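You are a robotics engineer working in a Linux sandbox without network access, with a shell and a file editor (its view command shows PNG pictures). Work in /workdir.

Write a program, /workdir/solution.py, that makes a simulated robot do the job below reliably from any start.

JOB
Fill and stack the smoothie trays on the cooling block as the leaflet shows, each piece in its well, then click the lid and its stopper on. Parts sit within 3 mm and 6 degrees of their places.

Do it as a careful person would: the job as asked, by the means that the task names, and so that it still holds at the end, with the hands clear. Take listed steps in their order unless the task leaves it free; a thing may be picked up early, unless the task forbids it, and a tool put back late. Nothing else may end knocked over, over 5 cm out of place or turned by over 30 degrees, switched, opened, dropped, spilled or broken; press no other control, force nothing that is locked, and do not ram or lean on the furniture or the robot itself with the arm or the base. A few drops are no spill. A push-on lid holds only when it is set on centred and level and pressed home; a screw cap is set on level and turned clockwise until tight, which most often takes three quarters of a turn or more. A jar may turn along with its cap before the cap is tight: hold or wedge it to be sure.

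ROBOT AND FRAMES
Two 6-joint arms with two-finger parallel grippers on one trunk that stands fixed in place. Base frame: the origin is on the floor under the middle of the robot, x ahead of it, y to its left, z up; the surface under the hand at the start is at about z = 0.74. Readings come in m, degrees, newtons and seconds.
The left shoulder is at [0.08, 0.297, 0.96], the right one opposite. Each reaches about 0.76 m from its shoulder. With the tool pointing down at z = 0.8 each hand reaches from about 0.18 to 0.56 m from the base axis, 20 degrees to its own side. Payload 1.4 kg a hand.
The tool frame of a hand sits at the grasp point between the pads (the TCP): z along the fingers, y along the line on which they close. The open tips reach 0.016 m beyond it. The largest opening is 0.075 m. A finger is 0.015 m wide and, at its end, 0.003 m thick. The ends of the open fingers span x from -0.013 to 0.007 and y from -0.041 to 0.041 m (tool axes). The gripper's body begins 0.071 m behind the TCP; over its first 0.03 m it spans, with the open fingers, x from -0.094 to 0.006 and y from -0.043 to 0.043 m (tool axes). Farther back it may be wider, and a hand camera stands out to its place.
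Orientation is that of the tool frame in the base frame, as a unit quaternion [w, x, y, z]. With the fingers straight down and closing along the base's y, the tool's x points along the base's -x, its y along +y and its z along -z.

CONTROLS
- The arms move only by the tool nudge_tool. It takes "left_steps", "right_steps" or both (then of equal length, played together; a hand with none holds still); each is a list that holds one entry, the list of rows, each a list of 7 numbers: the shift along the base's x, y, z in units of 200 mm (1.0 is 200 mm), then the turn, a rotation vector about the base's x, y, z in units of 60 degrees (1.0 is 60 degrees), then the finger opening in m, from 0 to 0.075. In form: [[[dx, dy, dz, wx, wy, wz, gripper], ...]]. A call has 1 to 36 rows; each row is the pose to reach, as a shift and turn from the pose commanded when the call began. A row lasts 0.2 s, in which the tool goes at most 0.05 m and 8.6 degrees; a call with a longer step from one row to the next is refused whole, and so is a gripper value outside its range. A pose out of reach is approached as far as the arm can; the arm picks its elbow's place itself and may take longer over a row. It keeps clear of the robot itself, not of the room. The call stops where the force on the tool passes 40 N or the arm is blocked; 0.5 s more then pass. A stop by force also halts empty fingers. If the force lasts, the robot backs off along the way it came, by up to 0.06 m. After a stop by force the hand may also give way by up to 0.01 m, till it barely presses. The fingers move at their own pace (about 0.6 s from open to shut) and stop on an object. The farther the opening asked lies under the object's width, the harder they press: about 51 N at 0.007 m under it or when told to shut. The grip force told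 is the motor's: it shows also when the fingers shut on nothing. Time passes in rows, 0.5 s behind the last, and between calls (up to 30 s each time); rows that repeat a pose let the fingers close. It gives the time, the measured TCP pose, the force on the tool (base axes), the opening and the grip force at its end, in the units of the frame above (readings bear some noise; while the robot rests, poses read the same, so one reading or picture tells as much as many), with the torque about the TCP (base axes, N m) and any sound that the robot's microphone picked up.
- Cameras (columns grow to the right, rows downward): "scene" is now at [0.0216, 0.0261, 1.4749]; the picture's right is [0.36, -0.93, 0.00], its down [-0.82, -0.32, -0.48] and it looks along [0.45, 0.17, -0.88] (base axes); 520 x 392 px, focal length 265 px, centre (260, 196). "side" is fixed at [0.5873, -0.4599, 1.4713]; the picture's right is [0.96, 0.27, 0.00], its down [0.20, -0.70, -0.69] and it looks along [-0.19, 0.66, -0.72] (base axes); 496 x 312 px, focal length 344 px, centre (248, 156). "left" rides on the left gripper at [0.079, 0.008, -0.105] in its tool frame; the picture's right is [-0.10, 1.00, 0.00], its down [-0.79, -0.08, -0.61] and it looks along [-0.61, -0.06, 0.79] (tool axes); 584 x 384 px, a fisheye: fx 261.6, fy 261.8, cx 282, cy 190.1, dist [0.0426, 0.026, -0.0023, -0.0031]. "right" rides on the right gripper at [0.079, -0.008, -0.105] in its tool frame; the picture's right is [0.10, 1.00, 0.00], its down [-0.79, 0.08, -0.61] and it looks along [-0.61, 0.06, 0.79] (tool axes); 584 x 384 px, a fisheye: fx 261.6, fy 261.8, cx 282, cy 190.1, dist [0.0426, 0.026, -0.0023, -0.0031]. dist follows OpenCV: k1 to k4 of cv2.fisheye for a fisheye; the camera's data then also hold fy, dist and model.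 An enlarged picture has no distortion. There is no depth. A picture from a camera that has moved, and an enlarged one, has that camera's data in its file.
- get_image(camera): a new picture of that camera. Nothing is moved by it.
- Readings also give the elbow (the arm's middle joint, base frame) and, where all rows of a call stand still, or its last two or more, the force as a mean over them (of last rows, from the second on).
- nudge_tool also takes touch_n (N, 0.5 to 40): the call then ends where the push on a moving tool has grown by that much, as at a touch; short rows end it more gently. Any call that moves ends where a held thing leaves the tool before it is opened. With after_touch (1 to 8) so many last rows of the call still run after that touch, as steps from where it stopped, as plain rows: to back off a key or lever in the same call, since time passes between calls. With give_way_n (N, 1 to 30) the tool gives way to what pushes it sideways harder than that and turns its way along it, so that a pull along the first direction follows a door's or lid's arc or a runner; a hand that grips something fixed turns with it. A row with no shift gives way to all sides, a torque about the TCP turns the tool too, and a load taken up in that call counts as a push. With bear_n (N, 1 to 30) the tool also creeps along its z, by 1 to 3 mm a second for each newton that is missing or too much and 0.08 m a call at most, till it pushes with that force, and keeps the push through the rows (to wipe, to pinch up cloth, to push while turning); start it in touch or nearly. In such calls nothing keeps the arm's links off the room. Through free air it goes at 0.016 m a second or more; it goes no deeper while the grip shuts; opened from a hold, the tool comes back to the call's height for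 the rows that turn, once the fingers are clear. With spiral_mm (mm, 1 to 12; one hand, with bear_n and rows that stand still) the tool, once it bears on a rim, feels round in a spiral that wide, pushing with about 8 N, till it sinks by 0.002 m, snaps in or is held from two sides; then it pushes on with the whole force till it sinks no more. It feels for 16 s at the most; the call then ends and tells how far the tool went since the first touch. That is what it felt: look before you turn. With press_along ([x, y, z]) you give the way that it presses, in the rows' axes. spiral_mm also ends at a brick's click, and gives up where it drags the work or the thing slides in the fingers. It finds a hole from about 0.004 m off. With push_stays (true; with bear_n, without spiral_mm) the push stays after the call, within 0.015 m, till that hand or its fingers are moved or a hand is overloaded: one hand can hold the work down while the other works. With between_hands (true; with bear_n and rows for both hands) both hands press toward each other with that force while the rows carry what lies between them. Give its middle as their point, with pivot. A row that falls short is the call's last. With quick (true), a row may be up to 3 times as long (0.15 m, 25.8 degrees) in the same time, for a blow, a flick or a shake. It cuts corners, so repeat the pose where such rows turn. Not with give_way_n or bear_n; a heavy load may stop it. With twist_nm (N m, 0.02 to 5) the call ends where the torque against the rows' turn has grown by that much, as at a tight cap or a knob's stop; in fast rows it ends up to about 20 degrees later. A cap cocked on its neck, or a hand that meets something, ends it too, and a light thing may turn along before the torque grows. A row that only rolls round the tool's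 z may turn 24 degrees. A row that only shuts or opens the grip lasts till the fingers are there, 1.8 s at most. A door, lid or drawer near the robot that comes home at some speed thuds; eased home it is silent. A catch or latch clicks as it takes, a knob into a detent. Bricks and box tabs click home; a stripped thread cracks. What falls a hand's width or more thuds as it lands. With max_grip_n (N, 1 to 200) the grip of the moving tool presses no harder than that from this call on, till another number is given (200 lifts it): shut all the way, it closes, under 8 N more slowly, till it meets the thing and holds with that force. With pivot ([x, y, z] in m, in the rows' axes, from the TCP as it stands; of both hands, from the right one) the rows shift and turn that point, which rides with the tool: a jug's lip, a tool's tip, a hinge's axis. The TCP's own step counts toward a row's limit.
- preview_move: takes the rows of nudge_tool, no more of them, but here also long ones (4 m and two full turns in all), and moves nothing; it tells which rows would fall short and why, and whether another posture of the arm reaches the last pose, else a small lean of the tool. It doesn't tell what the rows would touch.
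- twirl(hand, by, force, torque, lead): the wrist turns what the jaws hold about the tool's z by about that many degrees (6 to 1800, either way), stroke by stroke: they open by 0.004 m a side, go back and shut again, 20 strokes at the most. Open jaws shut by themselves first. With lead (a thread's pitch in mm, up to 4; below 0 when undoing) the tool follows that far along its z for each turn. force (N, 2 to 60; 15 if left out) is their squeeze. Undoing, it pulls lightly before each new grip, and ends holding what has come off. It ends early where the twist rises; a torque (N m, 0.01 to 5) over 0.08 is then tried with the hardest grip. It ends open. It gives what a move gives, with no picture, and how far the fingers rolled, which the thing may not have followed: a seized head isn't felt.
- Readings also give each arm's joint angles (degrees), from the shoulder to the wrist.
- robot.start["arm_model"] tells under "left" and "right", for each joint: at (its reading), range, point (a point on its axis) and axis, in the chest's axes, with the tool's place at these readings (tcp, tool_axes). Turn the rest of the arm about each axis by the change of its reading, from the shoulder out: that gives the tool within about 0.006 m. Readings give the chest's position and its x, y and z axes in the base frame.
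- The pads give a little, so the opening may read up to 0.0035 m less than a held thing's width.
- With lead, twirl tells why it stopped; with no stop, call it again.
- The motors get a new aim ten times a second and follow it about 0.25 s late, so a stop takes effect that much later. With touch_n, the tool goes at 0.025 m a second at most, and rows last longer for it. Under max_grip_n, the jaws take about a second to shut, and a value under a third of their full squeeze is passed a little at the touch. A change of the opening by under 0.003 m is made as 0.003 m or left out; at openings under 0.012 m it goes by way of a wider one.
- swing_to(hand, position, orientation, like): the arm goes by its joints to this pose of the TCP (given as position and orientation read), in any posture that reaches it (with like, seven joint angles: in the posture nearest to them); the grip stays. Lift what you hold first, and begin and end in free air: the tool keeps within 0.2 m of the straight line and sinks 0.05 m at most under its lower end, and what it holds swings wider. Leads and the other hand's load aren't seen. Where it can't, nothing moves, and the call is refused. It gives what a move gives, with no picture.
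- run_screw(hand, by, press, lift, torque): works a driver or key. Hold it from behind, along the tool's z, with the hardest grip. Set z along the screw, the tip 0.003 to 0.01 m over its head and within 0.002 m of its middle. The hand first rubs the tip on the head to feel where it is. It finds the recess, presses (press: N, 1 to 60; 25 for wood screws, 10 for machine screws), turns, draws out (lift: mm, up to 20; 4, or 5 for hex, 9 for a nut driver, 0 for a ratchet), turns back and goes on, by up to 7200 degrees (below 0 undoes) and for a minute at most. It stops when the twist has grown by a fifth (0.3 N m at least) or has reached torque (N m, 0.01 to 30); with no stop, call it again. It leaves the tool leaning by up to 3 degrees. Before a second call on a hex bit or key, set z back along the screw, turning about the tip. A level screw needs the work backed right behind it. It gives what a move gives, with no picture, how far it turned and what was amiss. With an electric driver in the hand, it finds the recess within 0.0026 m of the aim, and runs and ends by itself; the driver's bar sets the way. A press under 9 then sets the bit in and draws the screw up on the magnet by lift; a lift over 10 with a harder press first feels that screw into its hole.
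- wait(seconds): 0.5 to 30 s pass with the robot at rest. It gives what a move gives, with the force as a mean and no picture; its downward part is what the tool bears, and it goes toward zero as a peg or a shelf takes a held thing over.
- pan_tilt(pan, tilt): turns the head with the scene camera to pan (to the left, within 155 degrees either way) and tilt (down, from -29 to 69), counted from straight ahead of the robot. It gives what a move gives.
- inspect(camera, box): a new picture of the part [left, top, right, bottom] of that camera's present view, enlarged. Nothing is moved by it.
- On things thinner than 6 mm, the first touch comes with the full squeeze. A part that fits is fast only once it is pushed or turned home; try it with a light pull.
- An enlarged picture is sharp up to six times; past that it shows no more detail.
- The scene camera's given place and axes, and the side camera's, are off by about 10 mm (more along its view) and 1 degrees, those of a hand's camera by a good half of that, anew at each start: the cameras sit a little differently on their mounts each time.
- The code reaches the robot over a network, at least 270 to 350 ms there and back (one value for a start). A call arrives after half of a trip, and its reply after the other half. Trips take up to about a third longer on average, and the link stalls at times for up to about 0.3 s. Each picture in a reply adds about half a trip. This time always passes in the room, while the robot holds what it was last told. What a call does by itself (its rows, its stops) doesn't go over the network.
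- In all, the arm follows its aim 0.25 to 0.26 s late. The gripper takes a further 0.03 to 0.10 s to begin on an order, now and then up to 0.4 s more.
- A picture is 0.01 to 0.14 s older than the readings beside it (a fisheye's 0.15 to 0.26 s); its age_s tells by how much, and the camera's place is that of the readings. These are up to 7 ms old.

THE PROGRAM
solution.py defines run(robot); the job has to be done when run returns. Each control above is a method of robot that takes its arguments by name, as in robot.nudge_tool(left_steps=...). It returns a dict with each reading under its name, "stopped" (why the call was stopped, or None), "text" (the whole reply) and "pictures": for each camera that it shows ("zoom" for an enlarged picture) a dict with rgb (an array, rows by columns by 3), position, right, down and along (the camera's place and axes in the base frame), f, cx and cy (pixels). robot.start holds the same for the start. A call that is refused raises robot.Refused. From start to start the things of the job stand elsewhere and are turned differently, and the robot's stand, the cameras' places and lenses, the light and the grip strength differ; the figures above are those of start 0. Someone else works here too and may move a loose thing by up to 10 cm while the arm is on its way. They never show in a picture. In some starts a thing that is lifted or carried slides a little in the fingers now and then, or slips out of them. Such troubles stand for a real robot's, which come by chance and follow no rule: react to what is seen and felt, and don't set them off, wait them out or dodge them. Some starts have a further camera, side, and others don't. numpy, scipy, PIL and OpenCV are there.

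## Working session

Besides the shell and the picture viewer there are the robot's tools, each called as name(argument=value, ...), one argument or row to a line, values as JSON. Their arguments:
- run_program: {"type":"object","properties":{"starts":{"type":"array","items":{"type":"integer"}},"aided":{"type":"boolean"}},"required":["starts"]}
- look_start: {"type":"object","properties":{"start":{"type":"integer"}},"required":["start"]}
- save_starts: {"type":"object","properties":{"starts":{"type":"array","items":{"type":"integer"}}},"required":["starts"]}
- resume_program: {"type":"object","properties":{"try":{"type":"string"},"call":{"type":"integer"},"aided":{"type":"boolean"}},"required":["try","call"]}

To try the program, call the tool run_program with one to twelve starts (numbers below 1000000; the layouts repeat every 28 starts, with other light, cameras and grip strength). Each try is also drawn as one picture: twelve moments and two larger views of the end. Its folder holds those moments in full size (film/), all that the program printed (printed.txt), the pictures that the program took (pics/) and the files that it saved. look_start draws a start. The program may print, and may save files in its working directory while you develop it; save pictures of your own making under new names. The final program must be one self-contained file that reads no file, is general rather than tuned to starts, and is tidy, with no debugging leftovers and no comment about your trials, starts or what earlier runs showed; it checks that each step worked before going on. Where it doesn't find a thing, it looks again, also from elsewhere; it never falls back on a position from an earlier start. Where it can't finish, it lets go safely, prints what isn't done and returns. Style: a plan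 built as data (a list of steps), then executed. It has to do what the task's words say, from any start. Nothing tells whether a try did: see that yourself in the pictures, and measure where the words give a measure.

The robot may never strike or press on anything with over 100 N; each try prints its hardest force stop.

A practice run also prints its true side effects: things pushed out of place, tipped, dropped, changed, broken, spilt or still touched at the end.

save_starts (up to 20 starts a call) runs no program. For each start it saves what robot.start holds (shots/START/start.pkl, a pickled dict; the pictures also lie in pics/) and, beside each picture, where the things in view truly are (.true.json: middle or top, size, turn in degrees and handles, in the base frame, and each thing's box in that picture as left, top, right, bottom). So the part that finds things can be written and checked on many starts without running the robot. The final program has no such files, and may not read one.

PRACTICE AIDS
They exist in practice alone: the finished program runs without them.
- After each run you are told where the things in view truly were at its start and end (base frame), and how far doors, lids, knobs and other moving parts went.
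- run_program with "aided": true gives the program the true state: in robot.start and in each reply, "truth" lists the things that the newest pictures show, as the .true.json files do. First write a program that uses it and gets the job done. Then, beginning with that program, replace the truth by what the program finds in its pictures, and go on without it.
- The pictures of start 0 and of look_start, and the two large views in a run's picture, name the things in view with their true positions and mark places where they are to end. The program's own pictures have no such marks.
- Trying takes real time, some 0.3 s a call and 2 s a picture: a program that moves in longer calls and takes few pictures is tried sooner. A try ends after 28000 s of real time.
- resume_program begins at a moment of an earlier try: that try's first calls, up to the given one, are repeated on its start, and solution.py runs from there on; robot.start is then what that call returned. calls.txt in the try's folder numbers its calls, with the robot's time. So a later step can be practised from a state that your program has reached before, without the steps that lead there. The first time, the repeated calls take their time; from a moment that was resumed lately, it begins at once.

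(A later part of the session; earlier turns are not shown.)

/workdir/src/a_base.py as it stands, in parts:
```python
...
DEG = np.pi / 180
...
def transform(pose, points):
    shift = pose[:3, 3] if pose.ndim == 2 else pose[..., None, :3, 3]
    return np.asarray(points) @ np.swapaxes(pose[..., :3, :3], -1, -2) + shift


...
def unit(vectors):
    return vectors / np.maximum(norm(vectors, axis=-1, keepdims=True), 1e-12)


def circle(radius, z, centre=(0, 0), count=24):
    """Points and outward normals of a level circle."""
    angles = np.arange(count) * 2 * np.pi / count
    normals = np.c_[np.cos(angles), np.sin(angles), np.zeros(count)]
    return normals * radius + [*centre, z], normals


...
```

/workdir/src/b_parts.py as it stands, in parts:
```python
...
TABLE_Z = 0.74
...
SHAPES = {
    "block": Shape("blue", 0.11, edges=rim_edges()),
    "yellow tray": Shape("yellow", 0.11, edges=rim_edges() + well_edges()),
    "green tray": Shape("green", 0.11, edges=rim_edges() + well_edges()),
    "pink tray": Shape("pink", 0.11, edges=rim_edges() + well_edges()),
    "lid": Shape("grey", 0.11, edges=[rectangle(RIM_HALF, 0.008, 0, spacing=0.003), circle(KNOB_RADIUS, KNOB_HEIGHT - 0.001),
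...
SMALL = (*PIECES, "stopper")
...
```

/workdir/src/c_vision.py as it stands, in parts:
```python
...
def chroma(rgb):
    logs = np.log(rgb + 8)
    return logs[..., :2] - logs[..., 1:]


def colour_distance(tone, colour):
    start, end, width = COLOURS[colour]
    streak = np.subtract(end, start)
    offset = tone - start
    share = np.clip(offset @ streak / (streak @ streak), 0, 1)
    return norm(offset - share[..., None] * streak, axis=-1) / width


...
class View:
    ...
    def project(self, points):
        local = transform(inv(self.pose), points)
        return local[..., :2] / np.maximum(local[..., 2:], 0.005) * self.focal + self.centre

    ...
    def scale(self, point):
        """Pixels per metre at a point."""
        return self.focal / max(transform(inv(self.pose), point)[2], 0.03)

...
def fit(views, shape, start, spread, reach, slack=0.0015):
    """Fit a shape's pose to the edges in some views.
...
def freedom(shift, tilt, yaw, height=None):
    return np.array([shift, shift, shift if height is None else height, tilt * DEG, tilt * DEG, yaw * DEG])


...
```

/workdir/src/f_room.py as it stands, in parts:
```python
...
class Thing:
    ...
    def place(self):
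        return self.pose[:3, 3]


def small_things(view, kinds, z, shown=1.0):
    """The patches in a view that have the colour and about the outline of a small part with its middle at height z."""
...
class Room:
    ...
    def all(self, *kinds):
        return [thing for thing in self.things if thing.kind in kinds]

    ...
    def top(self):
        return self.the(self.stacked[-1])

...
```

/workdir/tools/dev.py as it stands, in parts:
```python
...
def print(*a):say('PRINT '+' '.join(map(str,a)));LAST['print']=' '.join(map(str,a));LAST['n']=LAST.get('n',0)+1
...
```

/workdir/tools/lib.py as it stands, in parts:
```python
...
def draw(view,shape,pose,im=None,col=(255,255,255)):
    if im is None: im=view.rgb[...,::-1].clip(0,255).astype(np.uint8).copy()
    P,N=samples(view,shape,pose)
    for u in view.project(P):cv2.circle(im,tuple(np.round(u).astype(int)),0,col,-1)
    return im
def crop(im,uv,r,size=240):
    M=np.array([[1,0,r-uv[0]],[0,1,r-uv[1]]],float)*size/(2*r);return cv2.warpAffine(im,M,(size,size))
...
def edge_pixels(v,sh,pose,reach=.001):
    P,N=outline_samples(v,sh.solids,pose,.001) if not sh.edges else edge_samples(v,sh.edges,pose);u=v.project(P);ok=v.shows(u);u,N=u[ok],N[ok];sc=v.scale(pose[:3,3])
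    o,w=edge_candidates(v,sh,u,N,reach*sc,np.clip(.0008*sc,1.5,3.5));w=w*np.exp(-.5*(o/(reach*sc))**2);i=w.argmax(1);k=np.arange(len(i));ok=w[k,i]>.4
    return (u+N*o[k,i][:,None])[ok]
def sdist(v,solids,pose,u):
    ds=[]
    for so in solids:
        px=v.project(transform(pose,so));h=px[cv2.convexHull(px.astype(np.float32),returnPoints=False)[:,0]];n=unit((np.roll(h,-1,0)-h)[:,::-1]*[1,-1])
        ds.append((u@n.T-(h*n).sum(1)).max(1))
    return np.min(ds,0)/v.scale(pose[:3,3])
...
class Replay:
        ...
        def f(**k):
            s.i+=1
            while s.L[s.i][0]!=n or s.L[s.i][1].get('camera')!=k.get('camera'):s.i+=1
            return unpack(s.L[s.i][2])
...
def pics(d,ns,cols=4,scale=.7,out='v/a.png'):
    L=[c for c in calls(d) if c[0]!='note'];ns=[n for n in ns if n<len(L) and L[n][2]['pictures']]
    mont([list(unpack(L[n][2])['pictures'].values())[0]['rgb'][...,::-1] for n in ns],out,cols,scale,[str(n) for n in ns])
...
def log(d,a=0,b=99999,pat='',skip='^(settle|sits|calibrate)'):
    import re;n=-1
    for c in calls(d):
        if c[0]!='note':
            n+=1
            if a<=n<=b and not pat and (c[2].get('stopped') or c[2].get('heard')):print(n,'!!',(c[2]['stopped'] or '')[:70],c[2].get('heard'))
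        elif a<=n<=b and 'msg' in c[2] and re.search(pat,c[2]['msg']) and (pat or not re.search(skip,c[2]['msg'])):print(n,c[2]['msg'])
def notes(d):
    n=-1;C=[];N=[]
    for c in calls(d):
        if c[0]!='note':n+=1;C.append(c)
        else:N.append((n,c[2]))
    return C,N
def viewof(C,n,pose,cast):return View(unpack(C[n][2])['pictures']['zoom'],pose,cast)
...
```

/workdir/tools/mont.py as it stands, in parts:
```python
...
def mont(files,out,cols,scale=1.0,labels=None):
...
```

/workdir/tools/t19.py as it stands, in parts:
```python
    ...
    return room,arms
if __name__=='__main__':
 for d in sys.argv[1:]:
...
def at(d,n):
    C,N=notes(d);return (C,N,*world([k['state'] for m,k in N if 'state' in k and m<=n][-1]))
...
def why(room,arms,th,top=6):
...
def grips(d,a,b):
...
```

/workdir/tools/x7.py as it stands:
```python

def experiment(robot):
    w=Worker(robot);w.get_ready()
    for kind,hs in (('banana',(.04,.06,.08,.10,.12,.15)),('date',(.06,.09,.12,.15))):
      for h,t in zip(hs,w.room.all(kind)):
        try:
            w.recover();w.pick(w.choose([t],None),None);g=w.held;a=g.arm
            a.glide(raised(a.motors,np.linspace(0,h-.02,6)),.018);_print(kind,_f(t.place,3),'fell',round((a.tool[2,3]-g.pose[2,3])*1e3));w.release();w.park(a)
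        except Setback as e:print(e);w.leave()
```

View /workdir/v/a.png

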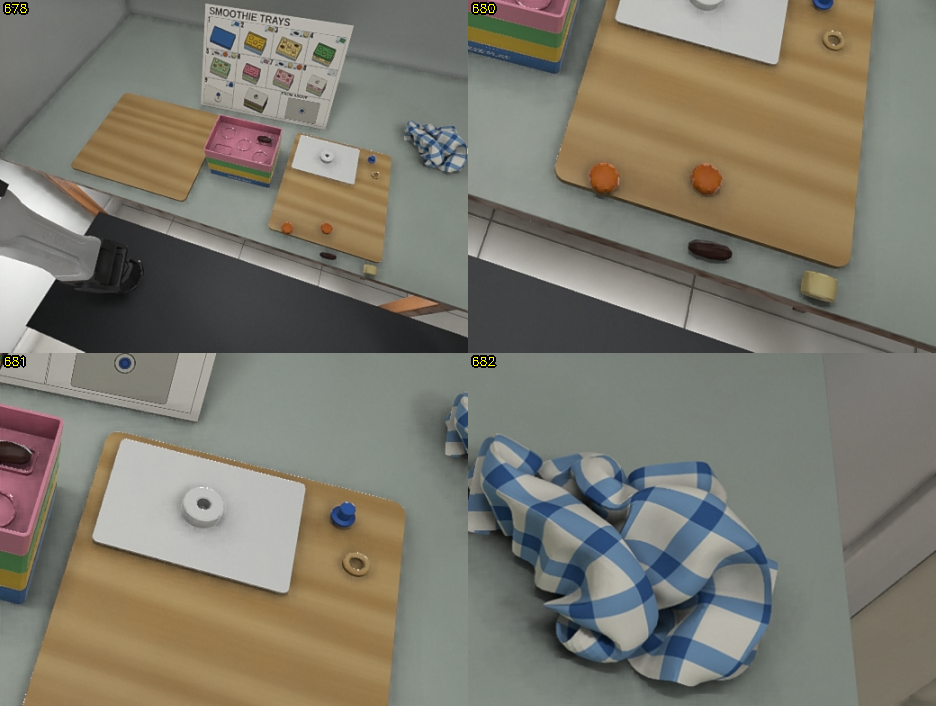

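```bash
cd /workdir && tools/r <<'E'
from t19 import *
d='039_start161'
C,N,room,arms=at(d,684)
st=[k['state'] for m,k in N if 'state' in k and m<=684][-1]
print(st['cast'],room.table_edge,room.board[:3,3])
v=viewof(C,680,room.eye,st['cast'])
print([(t.kind,t.place.round(3),round(t.support,2)) for t in small_things(v,SMALL,.752)])
u=v.project(np.array([.263,-.098,.749])).astype(int);print(u)
for du in ([0,0],[-10,0],[10,3],[0,4],[0,-4]):
  p=cv2.GaussianBlur(v.rgb,(0,0),2)[278+du[1],269+du[0]];print(p,chroma(p)-v.cast,[colour_distance(chroma(p)-v.cast,c).round(1) for c in('date','grey','wood')])
print(v.rgb[250,50],v.rgb[100,300])
print([(t.kind,t.place.round(3),round(t.support,2)) for t in room.all('stopper')])
E
```

```text
[-0.05  0.05] 0.25100000000000017 [ 0.45 -0.09  0.75]
[('banana', array([ 0.26, -0.2 ,  0.75]), np.float64(0.78)), ('apricot', array([0.3 , 0.01, 0.75]), np.float64(0.89)), ('apricot', array([ 0.33, -0.09,  0.75]), np.float64(0.87)), ('date', array([ 0.25, -0.1 ,  0.75]), np.float64(0.33)), ('stopper', array([0.4 , 0.17, 0.75]), np.float64(0.36)), ('stopper', array([0.4 , 0.13, 0.75]), np.float64(0.34)), ('stopper', array([0.4 , 0.12, 0.75]), np.float64(0.34))]
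[263 273]
[42.31 29.29 26.05] [0.34 0.04] [np.float64(0.4), np.float64(5.7), np.float64(7.4)]
[39.72 27.48 24.33] [0.34 0.04] [np.float64(0.3), np.float64(5.6), np.float64(7.2)]
[40.94 27.32 23.77] [0.37 0.06] [np.float64(0.3), np.float64(6.3), np.float64(7.6)]
[34.86 22.57 19.33] [0.38 0.06] [np.float64(0.3), np.float64(6.5), np.float64(7.8)]
[44.62 31.53 28.1 ] [0.33 0.04] [np.float64(0.2), np.float64(5.4), np.float64(7.1)]
[96.25 92.92 87.75] [165.11 139.53  93.93]
[('stopper', array([ 0.57, -0.17,  0.76]), np.float64(0.91)), ('stopper', array([ 0.74, -0.41,  0.75]), np.float64(0.51)), ('stopper', array([ 0.67, -0.33,  0.75]), np.float64(0.5)), ('stopper', array([ 0.73, -0.29,  0.75]), np.float64(0.47)), ('stopper', array([ 0.74, -0.35,  0.75]), np.float64(0.43)), ('stopper', array([ 0.64, -0.39,  0.75]), np.float64(0.43)), ('stopper', array([ 0.7 , -0.35,  0.75]), np.float64(0.42)), ('stopper', array([ 0.71, -0.32,  0.75]), np.float64(0.41)), ('stopper', array([ 0.69, -0.38,  0.75]), np.float64(0.4)), ('stopper', array([ 0.64, -0.34,  0.75]), np.float64(0.4)), ('stopper', array([ 0.67, -0.43,  0.75]), np.float64(0.38)), ('stopper', array([ 0.68, -0.4 ,  0.75]), np.float64(0.36))]
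```

```bash
cd /workdir && tools/r <<'E'
from t19 import *
d='039_start161'
C,N,room,arms=at(d,684)
st=[k['state'] for m,k in N if 'state' in k and m<=684][-1]
v=viewof(C,680,room.eye,st['cast'])
tone = chroma(cv2.GaussianBlur(v.rgb, (0, 0), 1.3)) - v.cast
rival = np.min([colour_distance(tone, colour) for colour in ("grey", "wood")], 0).clip(0, 1.7)
like=colour_distance(tone,'date')<rival
im=v.rgb[...,::-1].astype(np.uint8).copy();im2=im.copy();im2[like]=(0,255,0)
for y in np.arange(-.3,.2,.005):cv2.circle(im2,tuple(v.project(np.array([room.table_edge,y,TABLE_Z])).astype(int)),0,(0,0,255),-1)
mont([im[200:392,130:430],im2[200:392,130:430]],'v/a.png',2,1.6)
E
```

```text
(no output)
```

View /workdir/v/a.png

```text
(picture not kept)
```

```bash
cd /workdir && tools/r <<'E'
from t19 import *
d='039_start158'
log(d,940,1096,skip='^(settle|sits|calibrate|survey)')
C,N,room,arms=at(d,1090)
print([(t.kind,t.place.round(3),round(t.support,2)) for t in room.things])
grips(d,1040,1085)
E
```

```text
944 === lid on the pink tray
944 choose left lid at [377.1 -113.6 753.0] yaw 105 tilt 0.5 cost 1.9 w 0.038 lean 15 direct True
948 sight grey sup 0.96 d [-0.3 0.3 1.9 -0.0 0.3 0.3]
948 approach left lid at [376.8 -113.3 755.0] yaw 105 tilt 0.3 cost 2.0 w 0.038 lean 15 direct True
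954 shut gap 36.7 force 50.1
956 check_hold grey sup 0.86 d [-1.0 -0.1 -0.4 0.1 -0.2 0.1]
958 carried to [399.1 139.5 866.0] yaw -162 tilt 0.3 lean 15
959 check_hold grey sup 0.82 d [0.1 -0.0 0.0 0.1 -0.0 0.0]
960 watch_hold grey sup 0.57 d [-0.3 -0.8 -0.6 0.2 -0.5 -0.1]
960 nest pink sup 0.50 d [-0.0 0.1 0.0 0.0 -0.0 0.1]
963 lowered h 10.0 miss 0.7 off [0.5 0.1 11.0 0.0 -0.3 -0.1]
964 check_hold grey sup 0.86 d [-0.7 0.7 -0.4 0.1 0.5 -0.1]
965 watch_hold grey sup 0.60 d [-0.7 -0.1 -0.3 0.1 -1.5 -0.1]
969 lowered h -1.0 miss 0.6 off [-1.0 -0.3 2.2 -0.8 -1.5 -0.2]
970 lowered h -1.0 miss 1.1 off [-1.2 -0.4 0.3 -0.3 -0.5 -0.2]
971 push [-2.0 1.0 -0.0] moved [-8.7 5.0 2.0 1.0 1.8 -0.2]
972 push [-1.3 0.6 -6.0] moved [-5.3 4.3 -2.4 1.4 1.7 0.1]
973 push [-0.0 -0.0 -8.0] moved [0.4 -0.2 -0.6 0.1 0.3 0.0]
974 push [-0.0 -0.0 -14.0] moved [0.4 -0.2 -0.1 0.0 0.0 0.0]
975 push [-0.0 -0.0 -20.0] moved [-0.6 0.6 -1.3 0.3 0.3 0.0]
976 push [-0.0 -0.0 -26.0] moved [-1.7 0.8 -1.7 0.2 0.5 0.0]
977 push [-0.0 -0.0 -32.0] moved [-1.9 0.9 -4.0 0.4 0.8 0.0]
978 push [-0.0 -0.0 -37.0] moved [-0.8 0.1 -1.0 0.2 0.1 -0.1]
979 push [0.0 0.0 0.0] moved [5.2 -2.7 8.7 -0.7 -1.5 -0.0]
979 press False calls 7
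980 PRINT lid on the pink tray: the lid did not click
983 === lid on the pink tray
985 carried to [399.1 139.5 866.0] yaw -162 tilt 0.3 lean 14
986 check_hold grey sup 0.80 d [-0.9 -0.1 -0.2 -0.4 0.0 0.1]
987 watch_hold grey sup 0.58 d [-0.3 -0.3 -1.4 0.2 -0.2 -0.1]
987 nest pink sup 0.69 d [-1.2 -0.4 -0.0 -0.0 -0.0 0.1]
989 lowered h 10.0 miss 1.7 off [-1.0 0.4 9.1 0.1 0.6 -0.2]
990 check_hold grey sup 0.72 d [-0.5 0.2 -1.4 0.1 0.2 -0.1]
991 watch_hold grey sup 0.62 d [-0.0 -0.1 -1.3 0.2 -0.3 0.0]
994 lowered h -1.0 miss 0.8 off [-0.5 0.4 -0.8 -0.1 -0.2 -0.1]
995 lowered h -1.0 miss 1.0 off [0.5 0.3 -0.9 -0.2 -0.5 0.2]
996 push [-1.0 -2.0 -0.0] moved [-2.7 -4.4 1.8 -1.0 0.5 -0.3]
997 push [-0.6 -1.3 -6.0] moved [-4.7 -4.4 -3.3 -1.9 1.4 -0.1]
998 push [-0.0 -0.0 -8.0] moved [0.4 1.3 -0.4 0.0 0.0 0.1]
999 push [-0.0 -0.0 -14.0] moved [0.1 -0.0 -1.2 0.0 0.1 0.0]
1000 push [-0.0 -0.0 -20.0] moved [-0.6 0.3 -0.4 0.1 0.1 -0.1]
1001 push [-0.0 -0.0 -26.0] moved [-2.3 1.1 -2.5 0.3 0.5 0.0]
1002 push [-0.0 -0.0 -32.0] moved [-2.0 1.1 -4.4 0.4 0.7 -0.1]
1003 push [-0.0 -0.0 -37.0] moved [-0.6 0.3 -0.6 0.1 0.2 0.0]
1004 push [0.0 0.0 0.0] moved [5.6 -2.9 9.1 -1.0 -1.5 0.0]
1004 press False calls 7
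1005 PRINT lid on the pink tray: the lid did not click
1008 === lid on the pink tray
1010 carried to [399.1 139.5 866.0] yaw -162 tilt 0.3 lean 13
1011 check_hold grey sup 0.78 d [-0.7 0.2 -1.1 0.2 -0.5 0.1]
1012 watch_hold grey sup 0.59 d [-0.1 -0.2 -1.2 0.2 -0.4 -0.0]
1012 nest pink sup 0.77 d [-1.0 -0.4 -0.0 -0.0 -0.0 0.1]
1014 lowered h 10.0 miss 0.9 off [0.2 0.2 9.4 0.3 0.4 0.3]
1015 check_hold grey sup 0.84 d [-0.4 0.1 -1.1 0.0 0.4 -0.0]
1016 watch_hold grey sup 0.59 d [-0.3 0.2 -0.4 -0.2 -1.0 0.1]
1017 lowered h -1.0 miss 0.2 off [-0.3 0.1 -1.1 -0.5 -0.7 -0.0]
1018 lowered h -1.0 miss 2.2 off [-0.8 -1.5 -1.1 -0.5 -0.9 -0.4]
1019 push [1.0 2.0 0.0] moved [1.6 3.6 1.5 0.8 -0.4 0.3]
1020 push [0.6 1.3 -6.0] moved [-0.0 1.1 -5.3 2.3 0.0 0.0]
1021 push [-0.0 -0.0 -8.0] moved [-0.8 -1.8 -0.2 0.0 0.1 -0.2]
1022 push [-0.0 -0.0 -14.0] moved [-0.6 0.3 -0.8 0.1 0.3 0.0]
1023 push [-0.0 -0.0 -20.0] moved [-0.8 0.4 -1.8 0.2 0.5 0.0]
1024 !!  snap
1024 push [-0.0 -0.0 -26.0] moved [-0.3 0.1 -1.2 0.1 0.2 0.0]
1025 push [0.0 0.0 0.0] moved [1.5 -0.9 2.8 -0.3 -0.5 0.1]
1025 press True calls 5
1030 nested True lid d [1.2 -2.4 -2.0 -0.6 -0.7 179.6]
1034 === stopper on the lid
1034 choose right stopper at [552.8 -235.5 756.3] yaw 154 tilt 0.0 cost 5.6 w 0.014 lean 15 direct False
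1038 resting stopper sup 0.83 [554.9 -236.8 754.4] yaw 155 tilt 0.0 floors [0.750]
1038 approach right stopper at [554.9 -236.8 754.4] yaw 155 tilt 0.0 cost 5.7 w 0.014 lean 15 direct False
1046 shut gap 12.6 force 49.9
1048 check_hold blue sup 0.98 d [-0.0 0.2 0.0 0.3 0.9 -0.5]
1050 carried to [355.0 -40.0 756.3] yaw -165 tilt 0.0 lean 16
1051 check_hold blue sup 0.95 d [-0.0 0.0 -0.1 -0.4 -0.4 -1.0]
1053 lowered h 0.0 miss 0.6 off [0.5 -0.2 -0.1 0.4 -0.2 0.0]
1061 === stopper on the lid
1061 choose left stopper at [353.9 -40.0 756.3] yaw 174 tilt 0.0 cost 0.7 w 0.014 lean 8 direct True
1065 resting stopper sup 0.87 [357.1 -38.8 755.1] yaw 176 tilt 0.0 floors [0.750]
1065 approach left stopper at [357.1 -38.8 755.1] yaw 176 tilt 0.0 cost 0.8 w 0.014 lean 7 direct True
1073 shut gap 12.6 force 49.9
1075 check_hold blue sup 0.97 d [-0.3 -0.1 0.7 -0.2 0.3 -0.0]
1077 carried to [400.3 137.1 878.0] yaw -163 tilt 0.3 lean 8
1078 sight grey sup 0.86 d [-1.0 -1.2 0.0 -0.1 0.3 -0.2]
1079 check_hold blue sup 0.92 d [0.0 0.0 0.1 -0.0 0.7 0.0]
1081 !! stopped in row 5 (left hand): the held thing left the tool; the comman None
1081 PRINT stopper on the lid: the left arm did not get there: stopped in row 5 (left hand): the held thing left the tool; the commanded pose is now the measured one
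1090 === stopper on the lid
1090 PRINT stopper on the lid: no stopper is within reach
1095 === stopper on the lid
1095 PRINT stopper on the lid: no stopper is within reach
[('lid', array([0.4 , 0.14, 0.86]), 0.92), ('stopper', array([0.41, 0.14, 0.87]), np.float64(0.89)), ('holder', array([ 0.53, -0.24,  0.75]), np.float32(0.55)), ('stopper', array([ 0.67, -0.38,  0.75]), np.float64(0.49)), ('stopper', array([ 0.73, -0.33,  0.75]), np.float64(0.49)), ('stopper', array([ 0.74, -0.46,  0.75]), np.float64(0.49)), ('stopper', array([ 0.74, -0.4 ,  0.75]), np.float64(0.45)), ('stopper', array([ 0.64, -0.43,  0.75]), np.float64(0.44)), ('stopper', array([ 0.7 , -0.4 ,  0.75]), np.float64(0.42)), ('stopper', array([ 0.69, -0.42,  0.75]), np.float64(0.42)), ('stopper', array([ 0.72, -0.36,  0.75]), np.float64(0.42)), ('stopper', array([ 0.65, -0.38,  0.75]), np.float64(0.39)), ('stopper', array([ 0.68, -0.48,  0.75]), np.float64(0.39))]
158 1040:30.0>30.1/0.1 1041:30.0>30.1/0.1 1042:30.0>30.1/0.1 1043:30.0>30.1/0.1 1044:30.0>30.1/0.0 1045:30.0>30.1/0.1 1046:0.0>12.6/49.9 1047:0.0>12.6/49.8 1049:0.0>12.6/49.6 1050:SW>12.6/49.6 1052:0.0>12.6/49.9 1053:0.0>12.6/50.4 1054:30.0>29.7/0.1 1055:30.0>29.7/0.1 1056:30.0>29.7/0.0 1063:30.0>30.1/0.1 1064:SW>30.1/0.0 1066:30.0>30.1/0.0 1067:30.0>30.1/0.0 1068:30.0>30.1/0.1 1069:30.0>30.1/0.1 1070:30.0>30.1/0.1 1071:30.0>30.1/0.1 1072:30.0>30.1/0.1 1073:0.0>12.6/49.9 1074:0.0>12.6/49.8 1076:0.0>12.6/49.8 1077:SW>12.6/50.3 1080:0.0>12.6/50.2 1081:0.0>0.0/38.4! 1082:0.0>0.0/38.6 1083:SW>0.0/38.7 1084:0.0>0.0/38.9 1085:0.0>0.0/38.4
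```

```bash
cd /workdir && tools/r <<'E'
from t19 import *
d='039_start158'
C,N,room,arms=at(d,1090)
pics(d,[1079,1090],2,.8)
th=room.all('stopper')[0];print(th.pose.round(4),transform(inv(room.top.pose),th.place)*1e3)
why(room,arms,th)
print([t for t in C[1090][2]['truth'] if 'stop' in t['name'] or 'lid' in t['name']])
E
```

```text
[[-0.98  0.21  0.    0.41]
 [-0.21 -0.98  0.    0.14]
 [ 0.    0.    1.    0.87]
 [ 0.    0.    0.    1.  ]] [-9.17 -1.23  5.12]
left 389
[[ 34.  34.  88.  14.   0.  38. -28.   4. 126.  14.  14. -24.]
 [ 34.  34.  93.  14.   0.  38. -31.   7. 121.  21.  23. -40.]
 [ 34.  34.  94.  14.   0.  30. -27.   9. 117.  24.  10. -24.]
 [ 34.  34.  94.  14.   0.  38. -25.   3. 128.  10.   3.  -9.]
 [ 34.  34.  99.  14.   0.  30. -28.  11. 114.  30.  18. -40.]
 [ 34.  34. 100.  14.   0.  30. -24.   8. 119.  22.   2.  -9.]]
right 330
[[  34.   34.   87.   14.    0.   38.   59.   60.   36.   62.  -33.   59.]
 [  34.   34.   88.   14.    0.   38.   58.   50.   56.   44.  -26.   42.]
 [  34.   34.   94.   14.    0.   30.   56.   59.   37.   59.  -20.   43.]
 [  34.   34.   98.   14.    0.   38.   56.   45.   66.   33.  -17.   27.]
 [  34.   34.  104.   14.    0.   30.   55.   53.   48.   49.  -14.   27.]
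 [  34.   34.  106.   14.    0.   38.   66.   52.   62.   48.  -35. -113.]]
[]
```

View /workdir/v/a.png

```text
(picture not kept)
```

```bash
cd /workdir && tools/r <<'E'
from t19 import *
d='039_start153'
log(d,575,800,pat='^(approach|carried|PRINT|resting|shut|check_hold|lowered)')
C,N=notes(d);prev=None
for n in range(0,960):
    T=[(np.round(np.array(t['centre'])*1e3).astype(int).tolist(),t['yaw'],t['tilt']) for t in C[n][2].get('truth') or [] if 'date' in t['name'] and t['centre'][2]<.765]
    if T and T!=prev and n>570:print(n,T)
    prev=T or prev
E
```

```text
585 resting date sup 0.78 [431.5 -189.1 758.3] yaw -175 tilt 0.1 floors [0.750]
585 approach right date at [431.5 -189.1 758.3] yaw -175 tilt 0.1 cost 5.2 w 0.02 lean 0 direct False
589 shut gap 19.5 force 0.8
591 shut gap 18.6 force 6.4
593 check_hold date sup 0.10 d [0.2 0.3 0.0 0.0 -0.5 2.4]
593 PRINT date in the pink tray (long 2): the date is not in the hand as it should be
595 shut gap 0.0 force 8.8
606 resting date sup 0.69 [431.8 -187.1 757.7] yaw -175 tilt 62.7 floors [0.750]
609 resting date sup 0.73 [430.3 -188.4 757.2] yaw 4 tilt 64.6 floors [0.750]
612 resting date sup 0.86 [430.8 -187.2 757.9] yaw 4 tilt 66.9 floors [0.750]
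612 approach right date at [430.8 -187.2 757.9] yaw 4 tilt 66.9 cost 9.3 w 0.04 lean 8 direct False
616 shut gap 39.0 force 3.5
618 check_hold date sup 0.83 d [-0.6 0.2 0.3 0.5 1.1 -0.4]
620 carried to [384.5 -4.0 758.5] yaw 135 tilt 15.0 lean 46
621 check_hold date sup 0.83 d [-0.2 0.0 0.3 0.1 0.0 0.0]
623 lowered h 2.0 miss 0.9 off [0.8 0.6 2.3 1.2 -1.2 0.0]
636 resting date sup 0.79 [387.4 -2.7 757.9] yaw 139 tilt 66.0 floors [0.750]
639 resting date sup 0.79 [383.1 -3.8 757.8] yaw 139 tilt 69.0 floors [0.750]
639 approach left date at [383.1 -3.8 757.8] yaw 139 tilt 69.0 cost 10.5 w 0.04 lean 10 direct False
643 shut gap 39.4 force 1.6
645 check_hold date sup 0.86 d [-0.9 -0.2 0.1 0.0 -1.2 -0.4]
647 carried to [384.5 -4.0 758.4] yaw -0 tilt 30.0 lean 29
648 check_hold date sup 0.79 d [-0.1 -0.0 0.0 0.4 -1.4 -0.0]
650 lowered h 2.0 miss 1.2 off [0.8 0.9 2.3 0.3 -0.1 -0.5]
664 resting date sup 0.73 [387.9 0.2 757.8] yaw -3 tilt 62.6 floors [0.750]
667 resting date sup 0.72 [384.5 0.5 758.1] yaw -3 tilt 61.7 floors [0.750]
667 approach left date at [384.5 0.5 758.1] yaw -3 tilt 61.7 cost 9.1 w 0.04 lean 3 direct False
671 shut gap 39.0 force 1.9
673 check_hold date sup 0.85 d [-1.1 0.0 0.0 0.0 0.4 0.6]
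675 carried to [384.5 -4.0 758.7] yaw 136 tilt 61.7 lean 2
676 check_hold date sup 0.91 d [-0.1 0.0 0.1 0.0 0.1 -0.0]
678 lowered h 2.0 miss 0.7 off [-0.3 -0.6 1.9 -0.0 0.1 -0.4]
691 resting date sup 0.72 [384.8 -4.1 757.7] yaw 137 tilt 66.8 floors [0.750]
694 resting date sup 0.70 [381.2 -3.9 757.6] yaw 137 tilt 66.8 floors [0.750]
694 approach left date at [381.2 -3.9 757.6] yaw 137 tilt 66.8 cost 11.3 w 0.04 lean 29 direct False
697 shut gap 39.4 force 2.2
699 check_hold date sup 0.83 d [-0.5 -0.1 0.2 0.2 11.3 0.1]
701 carried to [384.5 -4.0 758.4] yaw -15 tilt 30.0 lean 19
702 check_hold date sup 0.74 d [-0.1 0.1 -0.1 0.1 1.5 0.6]
704 lowered h 2.0 miss 1.3 off [-1.2 -0.1 1.4 -0.2 0.0 -0.4]
718 resting date sup 0.64 [387.2 0.0 757.9] yaw 165 tilt 64.4 floors [0.750]
721 resting date sup 0.66 [383.3 1.0 758.2] yaw -17 tilt 66.9 floors [0.750]
721 approach left date at [383.3 1.0 758.2] yaw -17 tilt 66.9 cost 10.7 w 0.04 lean 15 direct False
726 shut gap 39.0 force 3.1
728 check_hold date sup 0.85 d [-0.8 0.0 0.1 -0.9 0.4 0.5]
730 carried to [432.5 44.0 758.4] yaw 75 tilt 30.0 lean 23
731 check_hold date sup 0.87 d [-0.1 0.0 0.1 -0.2 0.7 -0.2]
734 lowered h 2.0 miss 1.0 off [0.7 -0.3 2.9 0.3 0.1 0.0]
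748 resting date sup 0.83 [420.5 49.7 757.8] yaw 77 tilt 64.6 floors [0.750]
751 resting date sup 0.83 [418.3 47.5 758.3] yaw 77 tilt 63.7 floors [0.750]
751 approach left date at [418.3 47.5 758.3] yaw 77 tilt 63.7 cost 9.5 w 0.04 lean 4 direct False
758 shut gap 39.0 force 1.7
760 check_hold date sup 0.89 d [-0.5 0.1 0.1 -0.4 1.8 0.1]
762 carried to [384.5 -4.0 758.5] yaw 15 tilt 15.0 lean 47
763 check_hold date sup 0.87 d [-0.1 0.0 0.0 0.1 -2.7 0.1]
765 lowered h 2.0 miss 1.3 off [1.1 0.5 2.1 0.0 -0.3 0.3]
778 resting date sup 0.65 [382.2 4.3 757.8] yaw -165 tilt 66.5 floors [0.750]
781 resting date sup 0.70 [380.7 2.6 757.7] yaw 14 tilt 66.3 floors [0.750]
781 approach left date at [380.7 2.6 757.7] yaw 14 tilt 66.3 cost 11.6 w 0.04 lean 3 direct False
787 shut gap 38.7 force 3.2
789 check_hold date sup 0.84 d [-1.1 0.2 0.2 -1.6 -6.5 0.2]
791 carried to [384.5 -4.0 758.9] yaw 137 tilt 66.3 lean 7
792 check_hold date sup 0.90 d [-0.1 -0.1 0.3 -0.8 -0.5 -0.4]
796 lowered h 2.0 miss 0.8 off [0.8 0.1 2.2 -0.2 -0.4 -0.4]
```

```bash
cd /workdir && tools/r <<'E'
from t19 import *
d='039_start153'
C,N=notes(d);ims=[];lab=[]
for n,k in N:
    if k.get('who')=='resting' and n in(585,612,639,667,694,751):
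        for p,c,m in k['views']:
            v=viewof(C,m,p,c);u=v.project(k['pose'][:3,3]);r=.026*v.scale(k['pose'][:3,3])
            im=(255*(v.rgb[...,::-1]/255)**.55).astype(np.uint8).copy()
            ims.append(crop(draw(v,SHAPES['date'],k['pose'],im),u,r,240));lab.append(f'{m}')
mont(ims,'v/a.png',4,1,lab)
print(set(t['name'] for c in C[570:] for t in c[2].get('truth') or []))
E
```

```text
{'dried apricot', 'green freezer tray', 'banana round', 'brazil nut', 'cooling block', 'yellow freezer tray', 'pink freezer tray', 'large date'}
```

View /workdir/v/a.png

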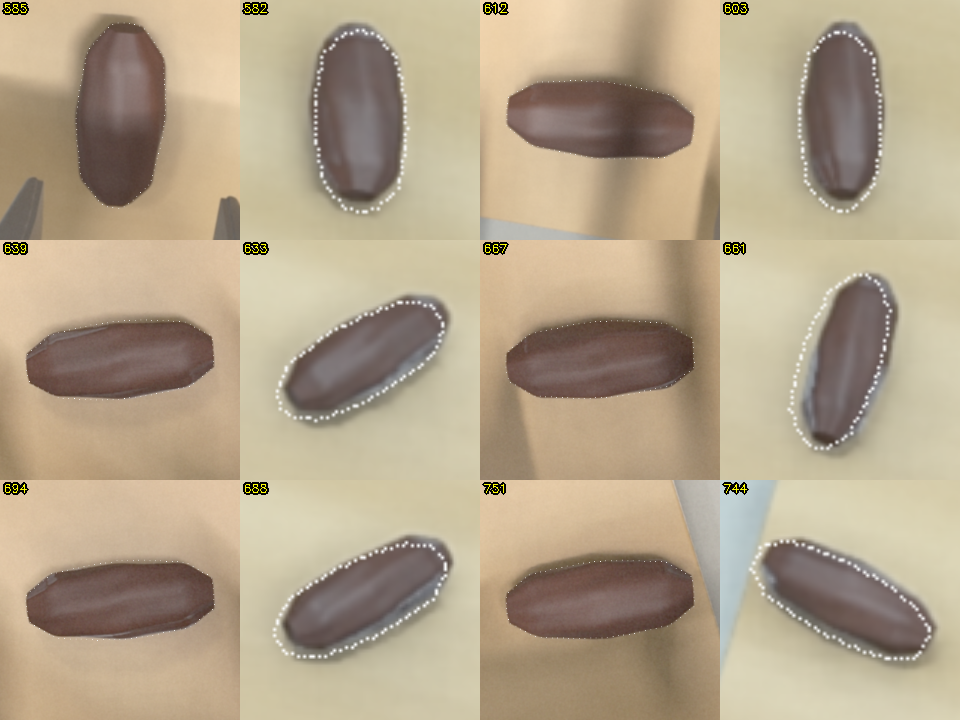

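```bash
cd /workdir && cat > tools/t22.py <<'E'
from t19 import *
def width(v,kind,pose):
    """silhouette width (mm) across the middle, relative to the model's at this pose; and length"""
    sh=SHAPES[kind];f=fit([v],sh,pose,freedom(.004,.01,5,.0001),.005);u=edge_pixels(v,sh,f.pose,.002);r=sdist(v,sh.solids,f.pose,u)*1e3
    c=v.project(f.pose[:3,3]);ax=v.project(transform(f.pose,.02*X))-c;t=(u-c)@ax/(ax@ax);s=np.sign((u-c)@[ax[1],-ax[0]])
    m=lambda k:np.median(r[k]) if k.sum()>1 else np.nan
    e=unit(transform(inv(f.pose),v.pose[:3,3]));phi=np.arctan2(e[1],e[2]);w=np.ptp(sh.solids[0]@[0,np.cos(phi),-np.sin(phi)])*1e3
    return w+m((abs(t)<.4)&(s>0))+m((abs(t)<.4)&(s<0)),m(t>.95)+m(t<-.95),f
def azim(v,pose):
    x=pose[:3,0]*np.sign(pose[0,0]+.3*pose[1,0]);e=unit(v.pose[:3,3]-pose[:3,3]);return np.arctan2(e@np.cross(Z,x),e[2])/DEG,(np.arctan2(pose[:3,2]@np.cross(Z,x),pose[2,2])/DEG+90)%180-90
if __name__=='__main__':
  d='039_start153';C,N=notes(d)
  print([round(np.ptp(SHAPES['date'].solids[0]@[0,np.cos(p*DEG),np.sin(p*DEG)])*1e3,1).item() for p in range(0,91,10)])
  for n,k in N:
    if k.get('who')=='resting' and k['kind']=='date' and n<800:
        out=f"{n} sup {k['sup']:.2f}"
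        for p,c,m in k['views']:
            v=viewof(C,m,p,c);w,l,f=width(v,'date',k['pose']);a,r=azim(v,k['pose']);out+=f' | view {a:4.0f} roll {r:4.0f} w {w:.1f} l {l:+.1f} s {f.support:.2f}'
        print(out)
E
tools/r tools/t22.py
```

```text
[19.1, 19.0, 18.3, 17.4, 17.6, 17.3, 16.7, 17.0, 16.8, 16.0]
92 sup 0.79 | view    5 roll   -0 w 19.2 l +nan s 0.77 | view    3 roll   -0 w 19.3 l +0.0 s 0.81
125 sup 0.79 | view    9 roll    0 w 19.2 l +nan s 0.80 | view    3 roll    0 w 18.6 l -0.2 s 0.80
128 sup 0.73 | view   43 roll    0 w 18.0 l +0.2 s 0.70 | view    3 roll    0 w 18.6 l -0.2 s 0.81
554 sup 0.78 | view    3 roll    0 w 19.2 l +nan s 0.75 | view    3 roll    0 w 19.1 l -0.1 s 0.82
585 sup 0.78 | view   -1 roll    0 w 19.2 l +nan s 0.78 | view   19 roll    0 w 19.0 l +0.0 s 0.77
606 sup 0.69 | view  -25 roll   63 w 16.1 l -0.2 s 0.86 | view   19 roll   63 w 16.1 l -0.2 s 0.54
609 sup 0.73 | view   -6 roll  -65 w 15.7 l -0.1 s 0.63 | view   18 roll  -65 w 16.1 l +0.2 s 0.82
612 sup 0.86 | view   22 roll  -67 w 16.1 l -0.2 s 0.86 | view   18 roll  -67 w 16.1 l +0.4 s 0.87
636 sup 0.79 | view    3 roll   66 w 16.4 l +0.5 s 0.74 | view  -16 roll   66 w 16.4 l -0.1 s 0.83
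639 sup 0.79 | view  -10 roll   69 w 16.1 l +0.1 s 0.74 | view  -16 roll   69 w 16.4 l +0.1 s 0.86
664 sup 0.73 | view    4 roll  -63 w 16.5 l +0.2 s 0.77 | view    0 roll  -63 w 16.1 l -0.1 s 0.68
667 sup 0.72 | view   25 roll  -62 w 16.3 l -0.2 s 0.75 | view    0 roll  -62 w 16.1 l +0.0 s 0.69
691 sup 0.72 | view    2 roll   67 w 16.3 l +0.3 s 0.68 | view  -17 roll   67 w 16.2 l -0.1 s 0.75
694 sup 0.70 | view   -4 roll   67 w 16.0 l +0.0 s 0.68 | view  -17 roll   67 w 16.2 l +0.0 s 0.76
718 sup 0.64 | view    4 roll   64 w 16.4 l +0.5 s 0.78 | view   -6 roll   64 w 15.9 l +0.0 s 0.48
721 sup 0.66 | view   19 roll  -67 w 15.5 l +0.1 s 0.79 | view   -6 roll  -67 w 15.9 l +0.1 s 0.54
748 sup 0.83 | view   -3 roll  -65 w 16.3 l +0.0 s 0.84 | view   27 roll  -65 w 15.9 l -0.3 s 0.79
751 sup 0.83 | view   22 roll  -64 w 16.3 l -0.1 s 0.87 | view   27 roll  -64 w 15.8 l -0.3 s 0.80
778 sup 0.65 | view    4 roll   66 w 16.3 l +0.5 s 0.68 | view    9 roll   66 w 16.0 l +0.1 s 0.60
781 sup 0.70 | view   26 roll  -66 w 16.0 l -0.1 s 0.79 | view    8 roll  -66 w 16.0 l +0.2 s 0.62
```

```bash
cd /workdir && tools/r <<'E'
from t19 import *
grips('039_start153',586,596)
for d in sorted(glob.glob('runs/039*')):
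    d=d[5:];C,N=notes(d)
    for n,k in N:
        m=k.get('msg','')
        if m.startswith('PRINT') and ('left the tool' in m or 'not in the hand' in m) and 'stopper' not in m:
            s=max(j for j,k in N if j<=n and k.get('msg','').startswith('shut'));print(m[6:12],end=' ');out=[]
            for j in range(s-1,n+4):
                c=C[j]
                if c[0]=='nudge_tool':h='left' if 'left_steps' in c[1] else 'right';o=f"{c[1][h+'_steps'][0][-1][-1]*1e3:.1f}"
                elif c[0]=='swing_to':h=c[1]['hand'];o='SW'
                else:continue
                out.append(f"{o}>{c[2][h+'_finger_gap']*1e3:.1f}/{c[2][h+'_finger_force']}"+('!' if c[2]['stopped'] else ''))
            print(d[9:],n,*out[:9])
E
```

```text
153 586:31.6>31.4/0.1 587:31.6>31.4/0.0 588:31.6>31.4/0.0 589:0.0>19.5/0.8 590:30.8>30.7/0.0 591:0.0>18.6/6.4 592:18.3>18.2/0.0 594:18.3>18.2/0.2 595:0.0>0.0/8.8 596:0.0>0.0/9.0
date i 153 593 30.8>30.7/0.0 0.0>18.6/6.4 18.3>18.2/0.0 18.3>18.2/0.2 0.0>0.0/8.8 0.0>0.0/9.0
date i 155 142 30.8>30.8/0.1 0.0>18.7/5.0 18.4>18.3/0.1 18.4>18.3/0.0 0.0>0.0/39.0 0.0>0.0/39.5
date i 155 792 31.6>30.8/0.1 0.0>18.7/3.9 18.4>18.7/3.9 18.4>18.7/0.0! 18.4>18.7/0.0 SW>18.7/0.1 18.4>18.7/0.1
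date i 155 884 31.6>29.9/0.0 0.0>18.7/5.5 18.4>18.3/0.1 18.4>18.3/0.1 0.0>0.0/4.5 0.0>0.0/4.0
date i 155 923 51.6>51.9/0.1 0.0>38.3/5.1 38.0>38.1/0.0 38.0>38.1/0.0 0.0>0.0/27.8 0.0>0.0/27.9
date i 155 950 51.6>51.9/0.1 0.0>38.3/5.5 38.0>38.5/0.1 38.0>38.5/0.0 0.0>0.0/19.3 0.0>0.0/19.3
date i 158 146 31.6>31.5/0.2 0.0>19.2/3.4 18.9>19.2/3.3 18.9>19.2/3.1 SW>19.2/3.3 18.9>19.2/2.7 18.9>19.2/3.0 18.9>19.2/2.8 18.9>19.2/3.9
date i 158 162 31.6>31.5/0.2 0.0>19.2/3.4 18.9>19.2/3.3 18.9>19.2/3.1 SW>19.2/3.3 18.9>19.2/2.7 18.9>19.2/3.0 18.9>19.2/2.8 18.9>19.2/3.9
date i 158 179 31.6>31.5/0.2 0.0>19.2/3.4 18.9>19.2/3.3 18.9>19.2/3.1 SW>19.2/3.3 18.9>19.2/2.7 18.9>19.2/3.0 18.9>19.2/2.8 18.9>19.2/3.9
banana 162 441 42.0>40.6/0.1 0.0>26.3/5.9 26.0>26.3/0.1 26.0>26.3/0.0 0.0>0.0/28.1 0.0>0.0/28.4
banana 162 575 41.2>41.3/0.0 0.0>25.5/1.7 25.2>25.5/0.1 25.2>25.5/0.1 0.0>0.0/42.0 0.0>0.0/42.4
banana 162 978 41.2>41.3/0.0 0.0>29.1/3.7 28.8>29.1/3.9 28.8>29.1/3.6 SW>29.1/3.3 28.8>29.1/3.9 28.8>28.9/3.0! 28.8>28.9/2.8 SW>28.9/3.2
banana 162 1215 42.0>42.1/0.0 0.0>27.8/4.4 27.5>27.8/4.7 27.5>27.8/5.1 SW>27.8/4.3 27.5>27.8/4.6! 27.5>27.8/4.0 SW>27.8/4.3 27.5>27.8/4.4
banana 163 206 42.0>42.4/0.1 0.0>28.3/5.8 28.0>28.3/0.1 28.0>28.3/0.1 0.0>0.0/43.9 0.0>0.0/43.7
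banana 163 608 42.0>41.4/0.0 0.0>29.3/3.5 29.0>29.3/3.6 29.0>29.3/3.4 SW>29.3/4.0 29.0>29.3/3.2 29.0>29.3/3.2 29.0>29.3/4.2 29.0>29.3/3.7!
date i 163 812 31.6>30.0/0.0 0.0>18.6/6.2 18.3>18.4/0.1 18.3>18.4/0.0 0.0>0.0/0.0 0.0>0.0/0.0
date i 163 951 51.6>52.1/0.0 0.0>38.2/6.1 37.9>37.8/0.1 37.9>37.8/0.1 0.0>0.0/38.7 0.0>0.0/38.4
date i 163 1024 28.6>27.9/0.1 0.0>17.9/5.7 17.6>17.9/0.1 17.6>17.9/0.2 0.0>0.0/12.7 0.0>0.0/12.2
date i 163 1042 31.6>31.9/0.0 0.0>14.3/2.4 14.0>14.3/2.4 14.0>14.3/2.1 14.0>14.3/2.3
date i 165 100 31.6>31.4/0.0 0.0>19.0/3.5 18.7>19.0/3.6 18.7>16.8/0.0! 18.7>16.8/0.1 SW>16.8/0.1 18.7>16.8/0.0
banana 165 236 42.0>42.3/0.0 0.0>29.7/1.7 29.4>29.7/1.9 29.4>29.7/2.1 SW>29.7/1.2 29.4>29.7/1.4 29.4>29.7/1.4 29.4>29.7/0.7 29.4>29.4/0.7!
date i 167 150 31.6>32.1/0.1 0.0>18.6/4.6 18.3>18.8/0.1 18.3>18.8/0.1 0.0>0.0/0.1 0.0>0.0/0.0
banana 167 838 42.0>41.9/0.1 0.0>29.5/2.9 29.2>29.5/2.4 29.2>29.7/2.3! 29.2>29.7/1.5 SW>29.7/1.6 29.2>29.7/1.8
date i 167 1045 51.6>51.9/0.1 0.0>38.1/5.1 37.8>37.9/0.1 37.8>37.9/0.1 0.0>0.0/28.5 0.0>0.0/28.2
date i 167 1089 31.6>32.1/0.4 0.0>18.6/4.7 18.3>18.6/0.1 18.3>18.6/0.1 0.0>0.0/38.8 0.0>0.0/38.8
```

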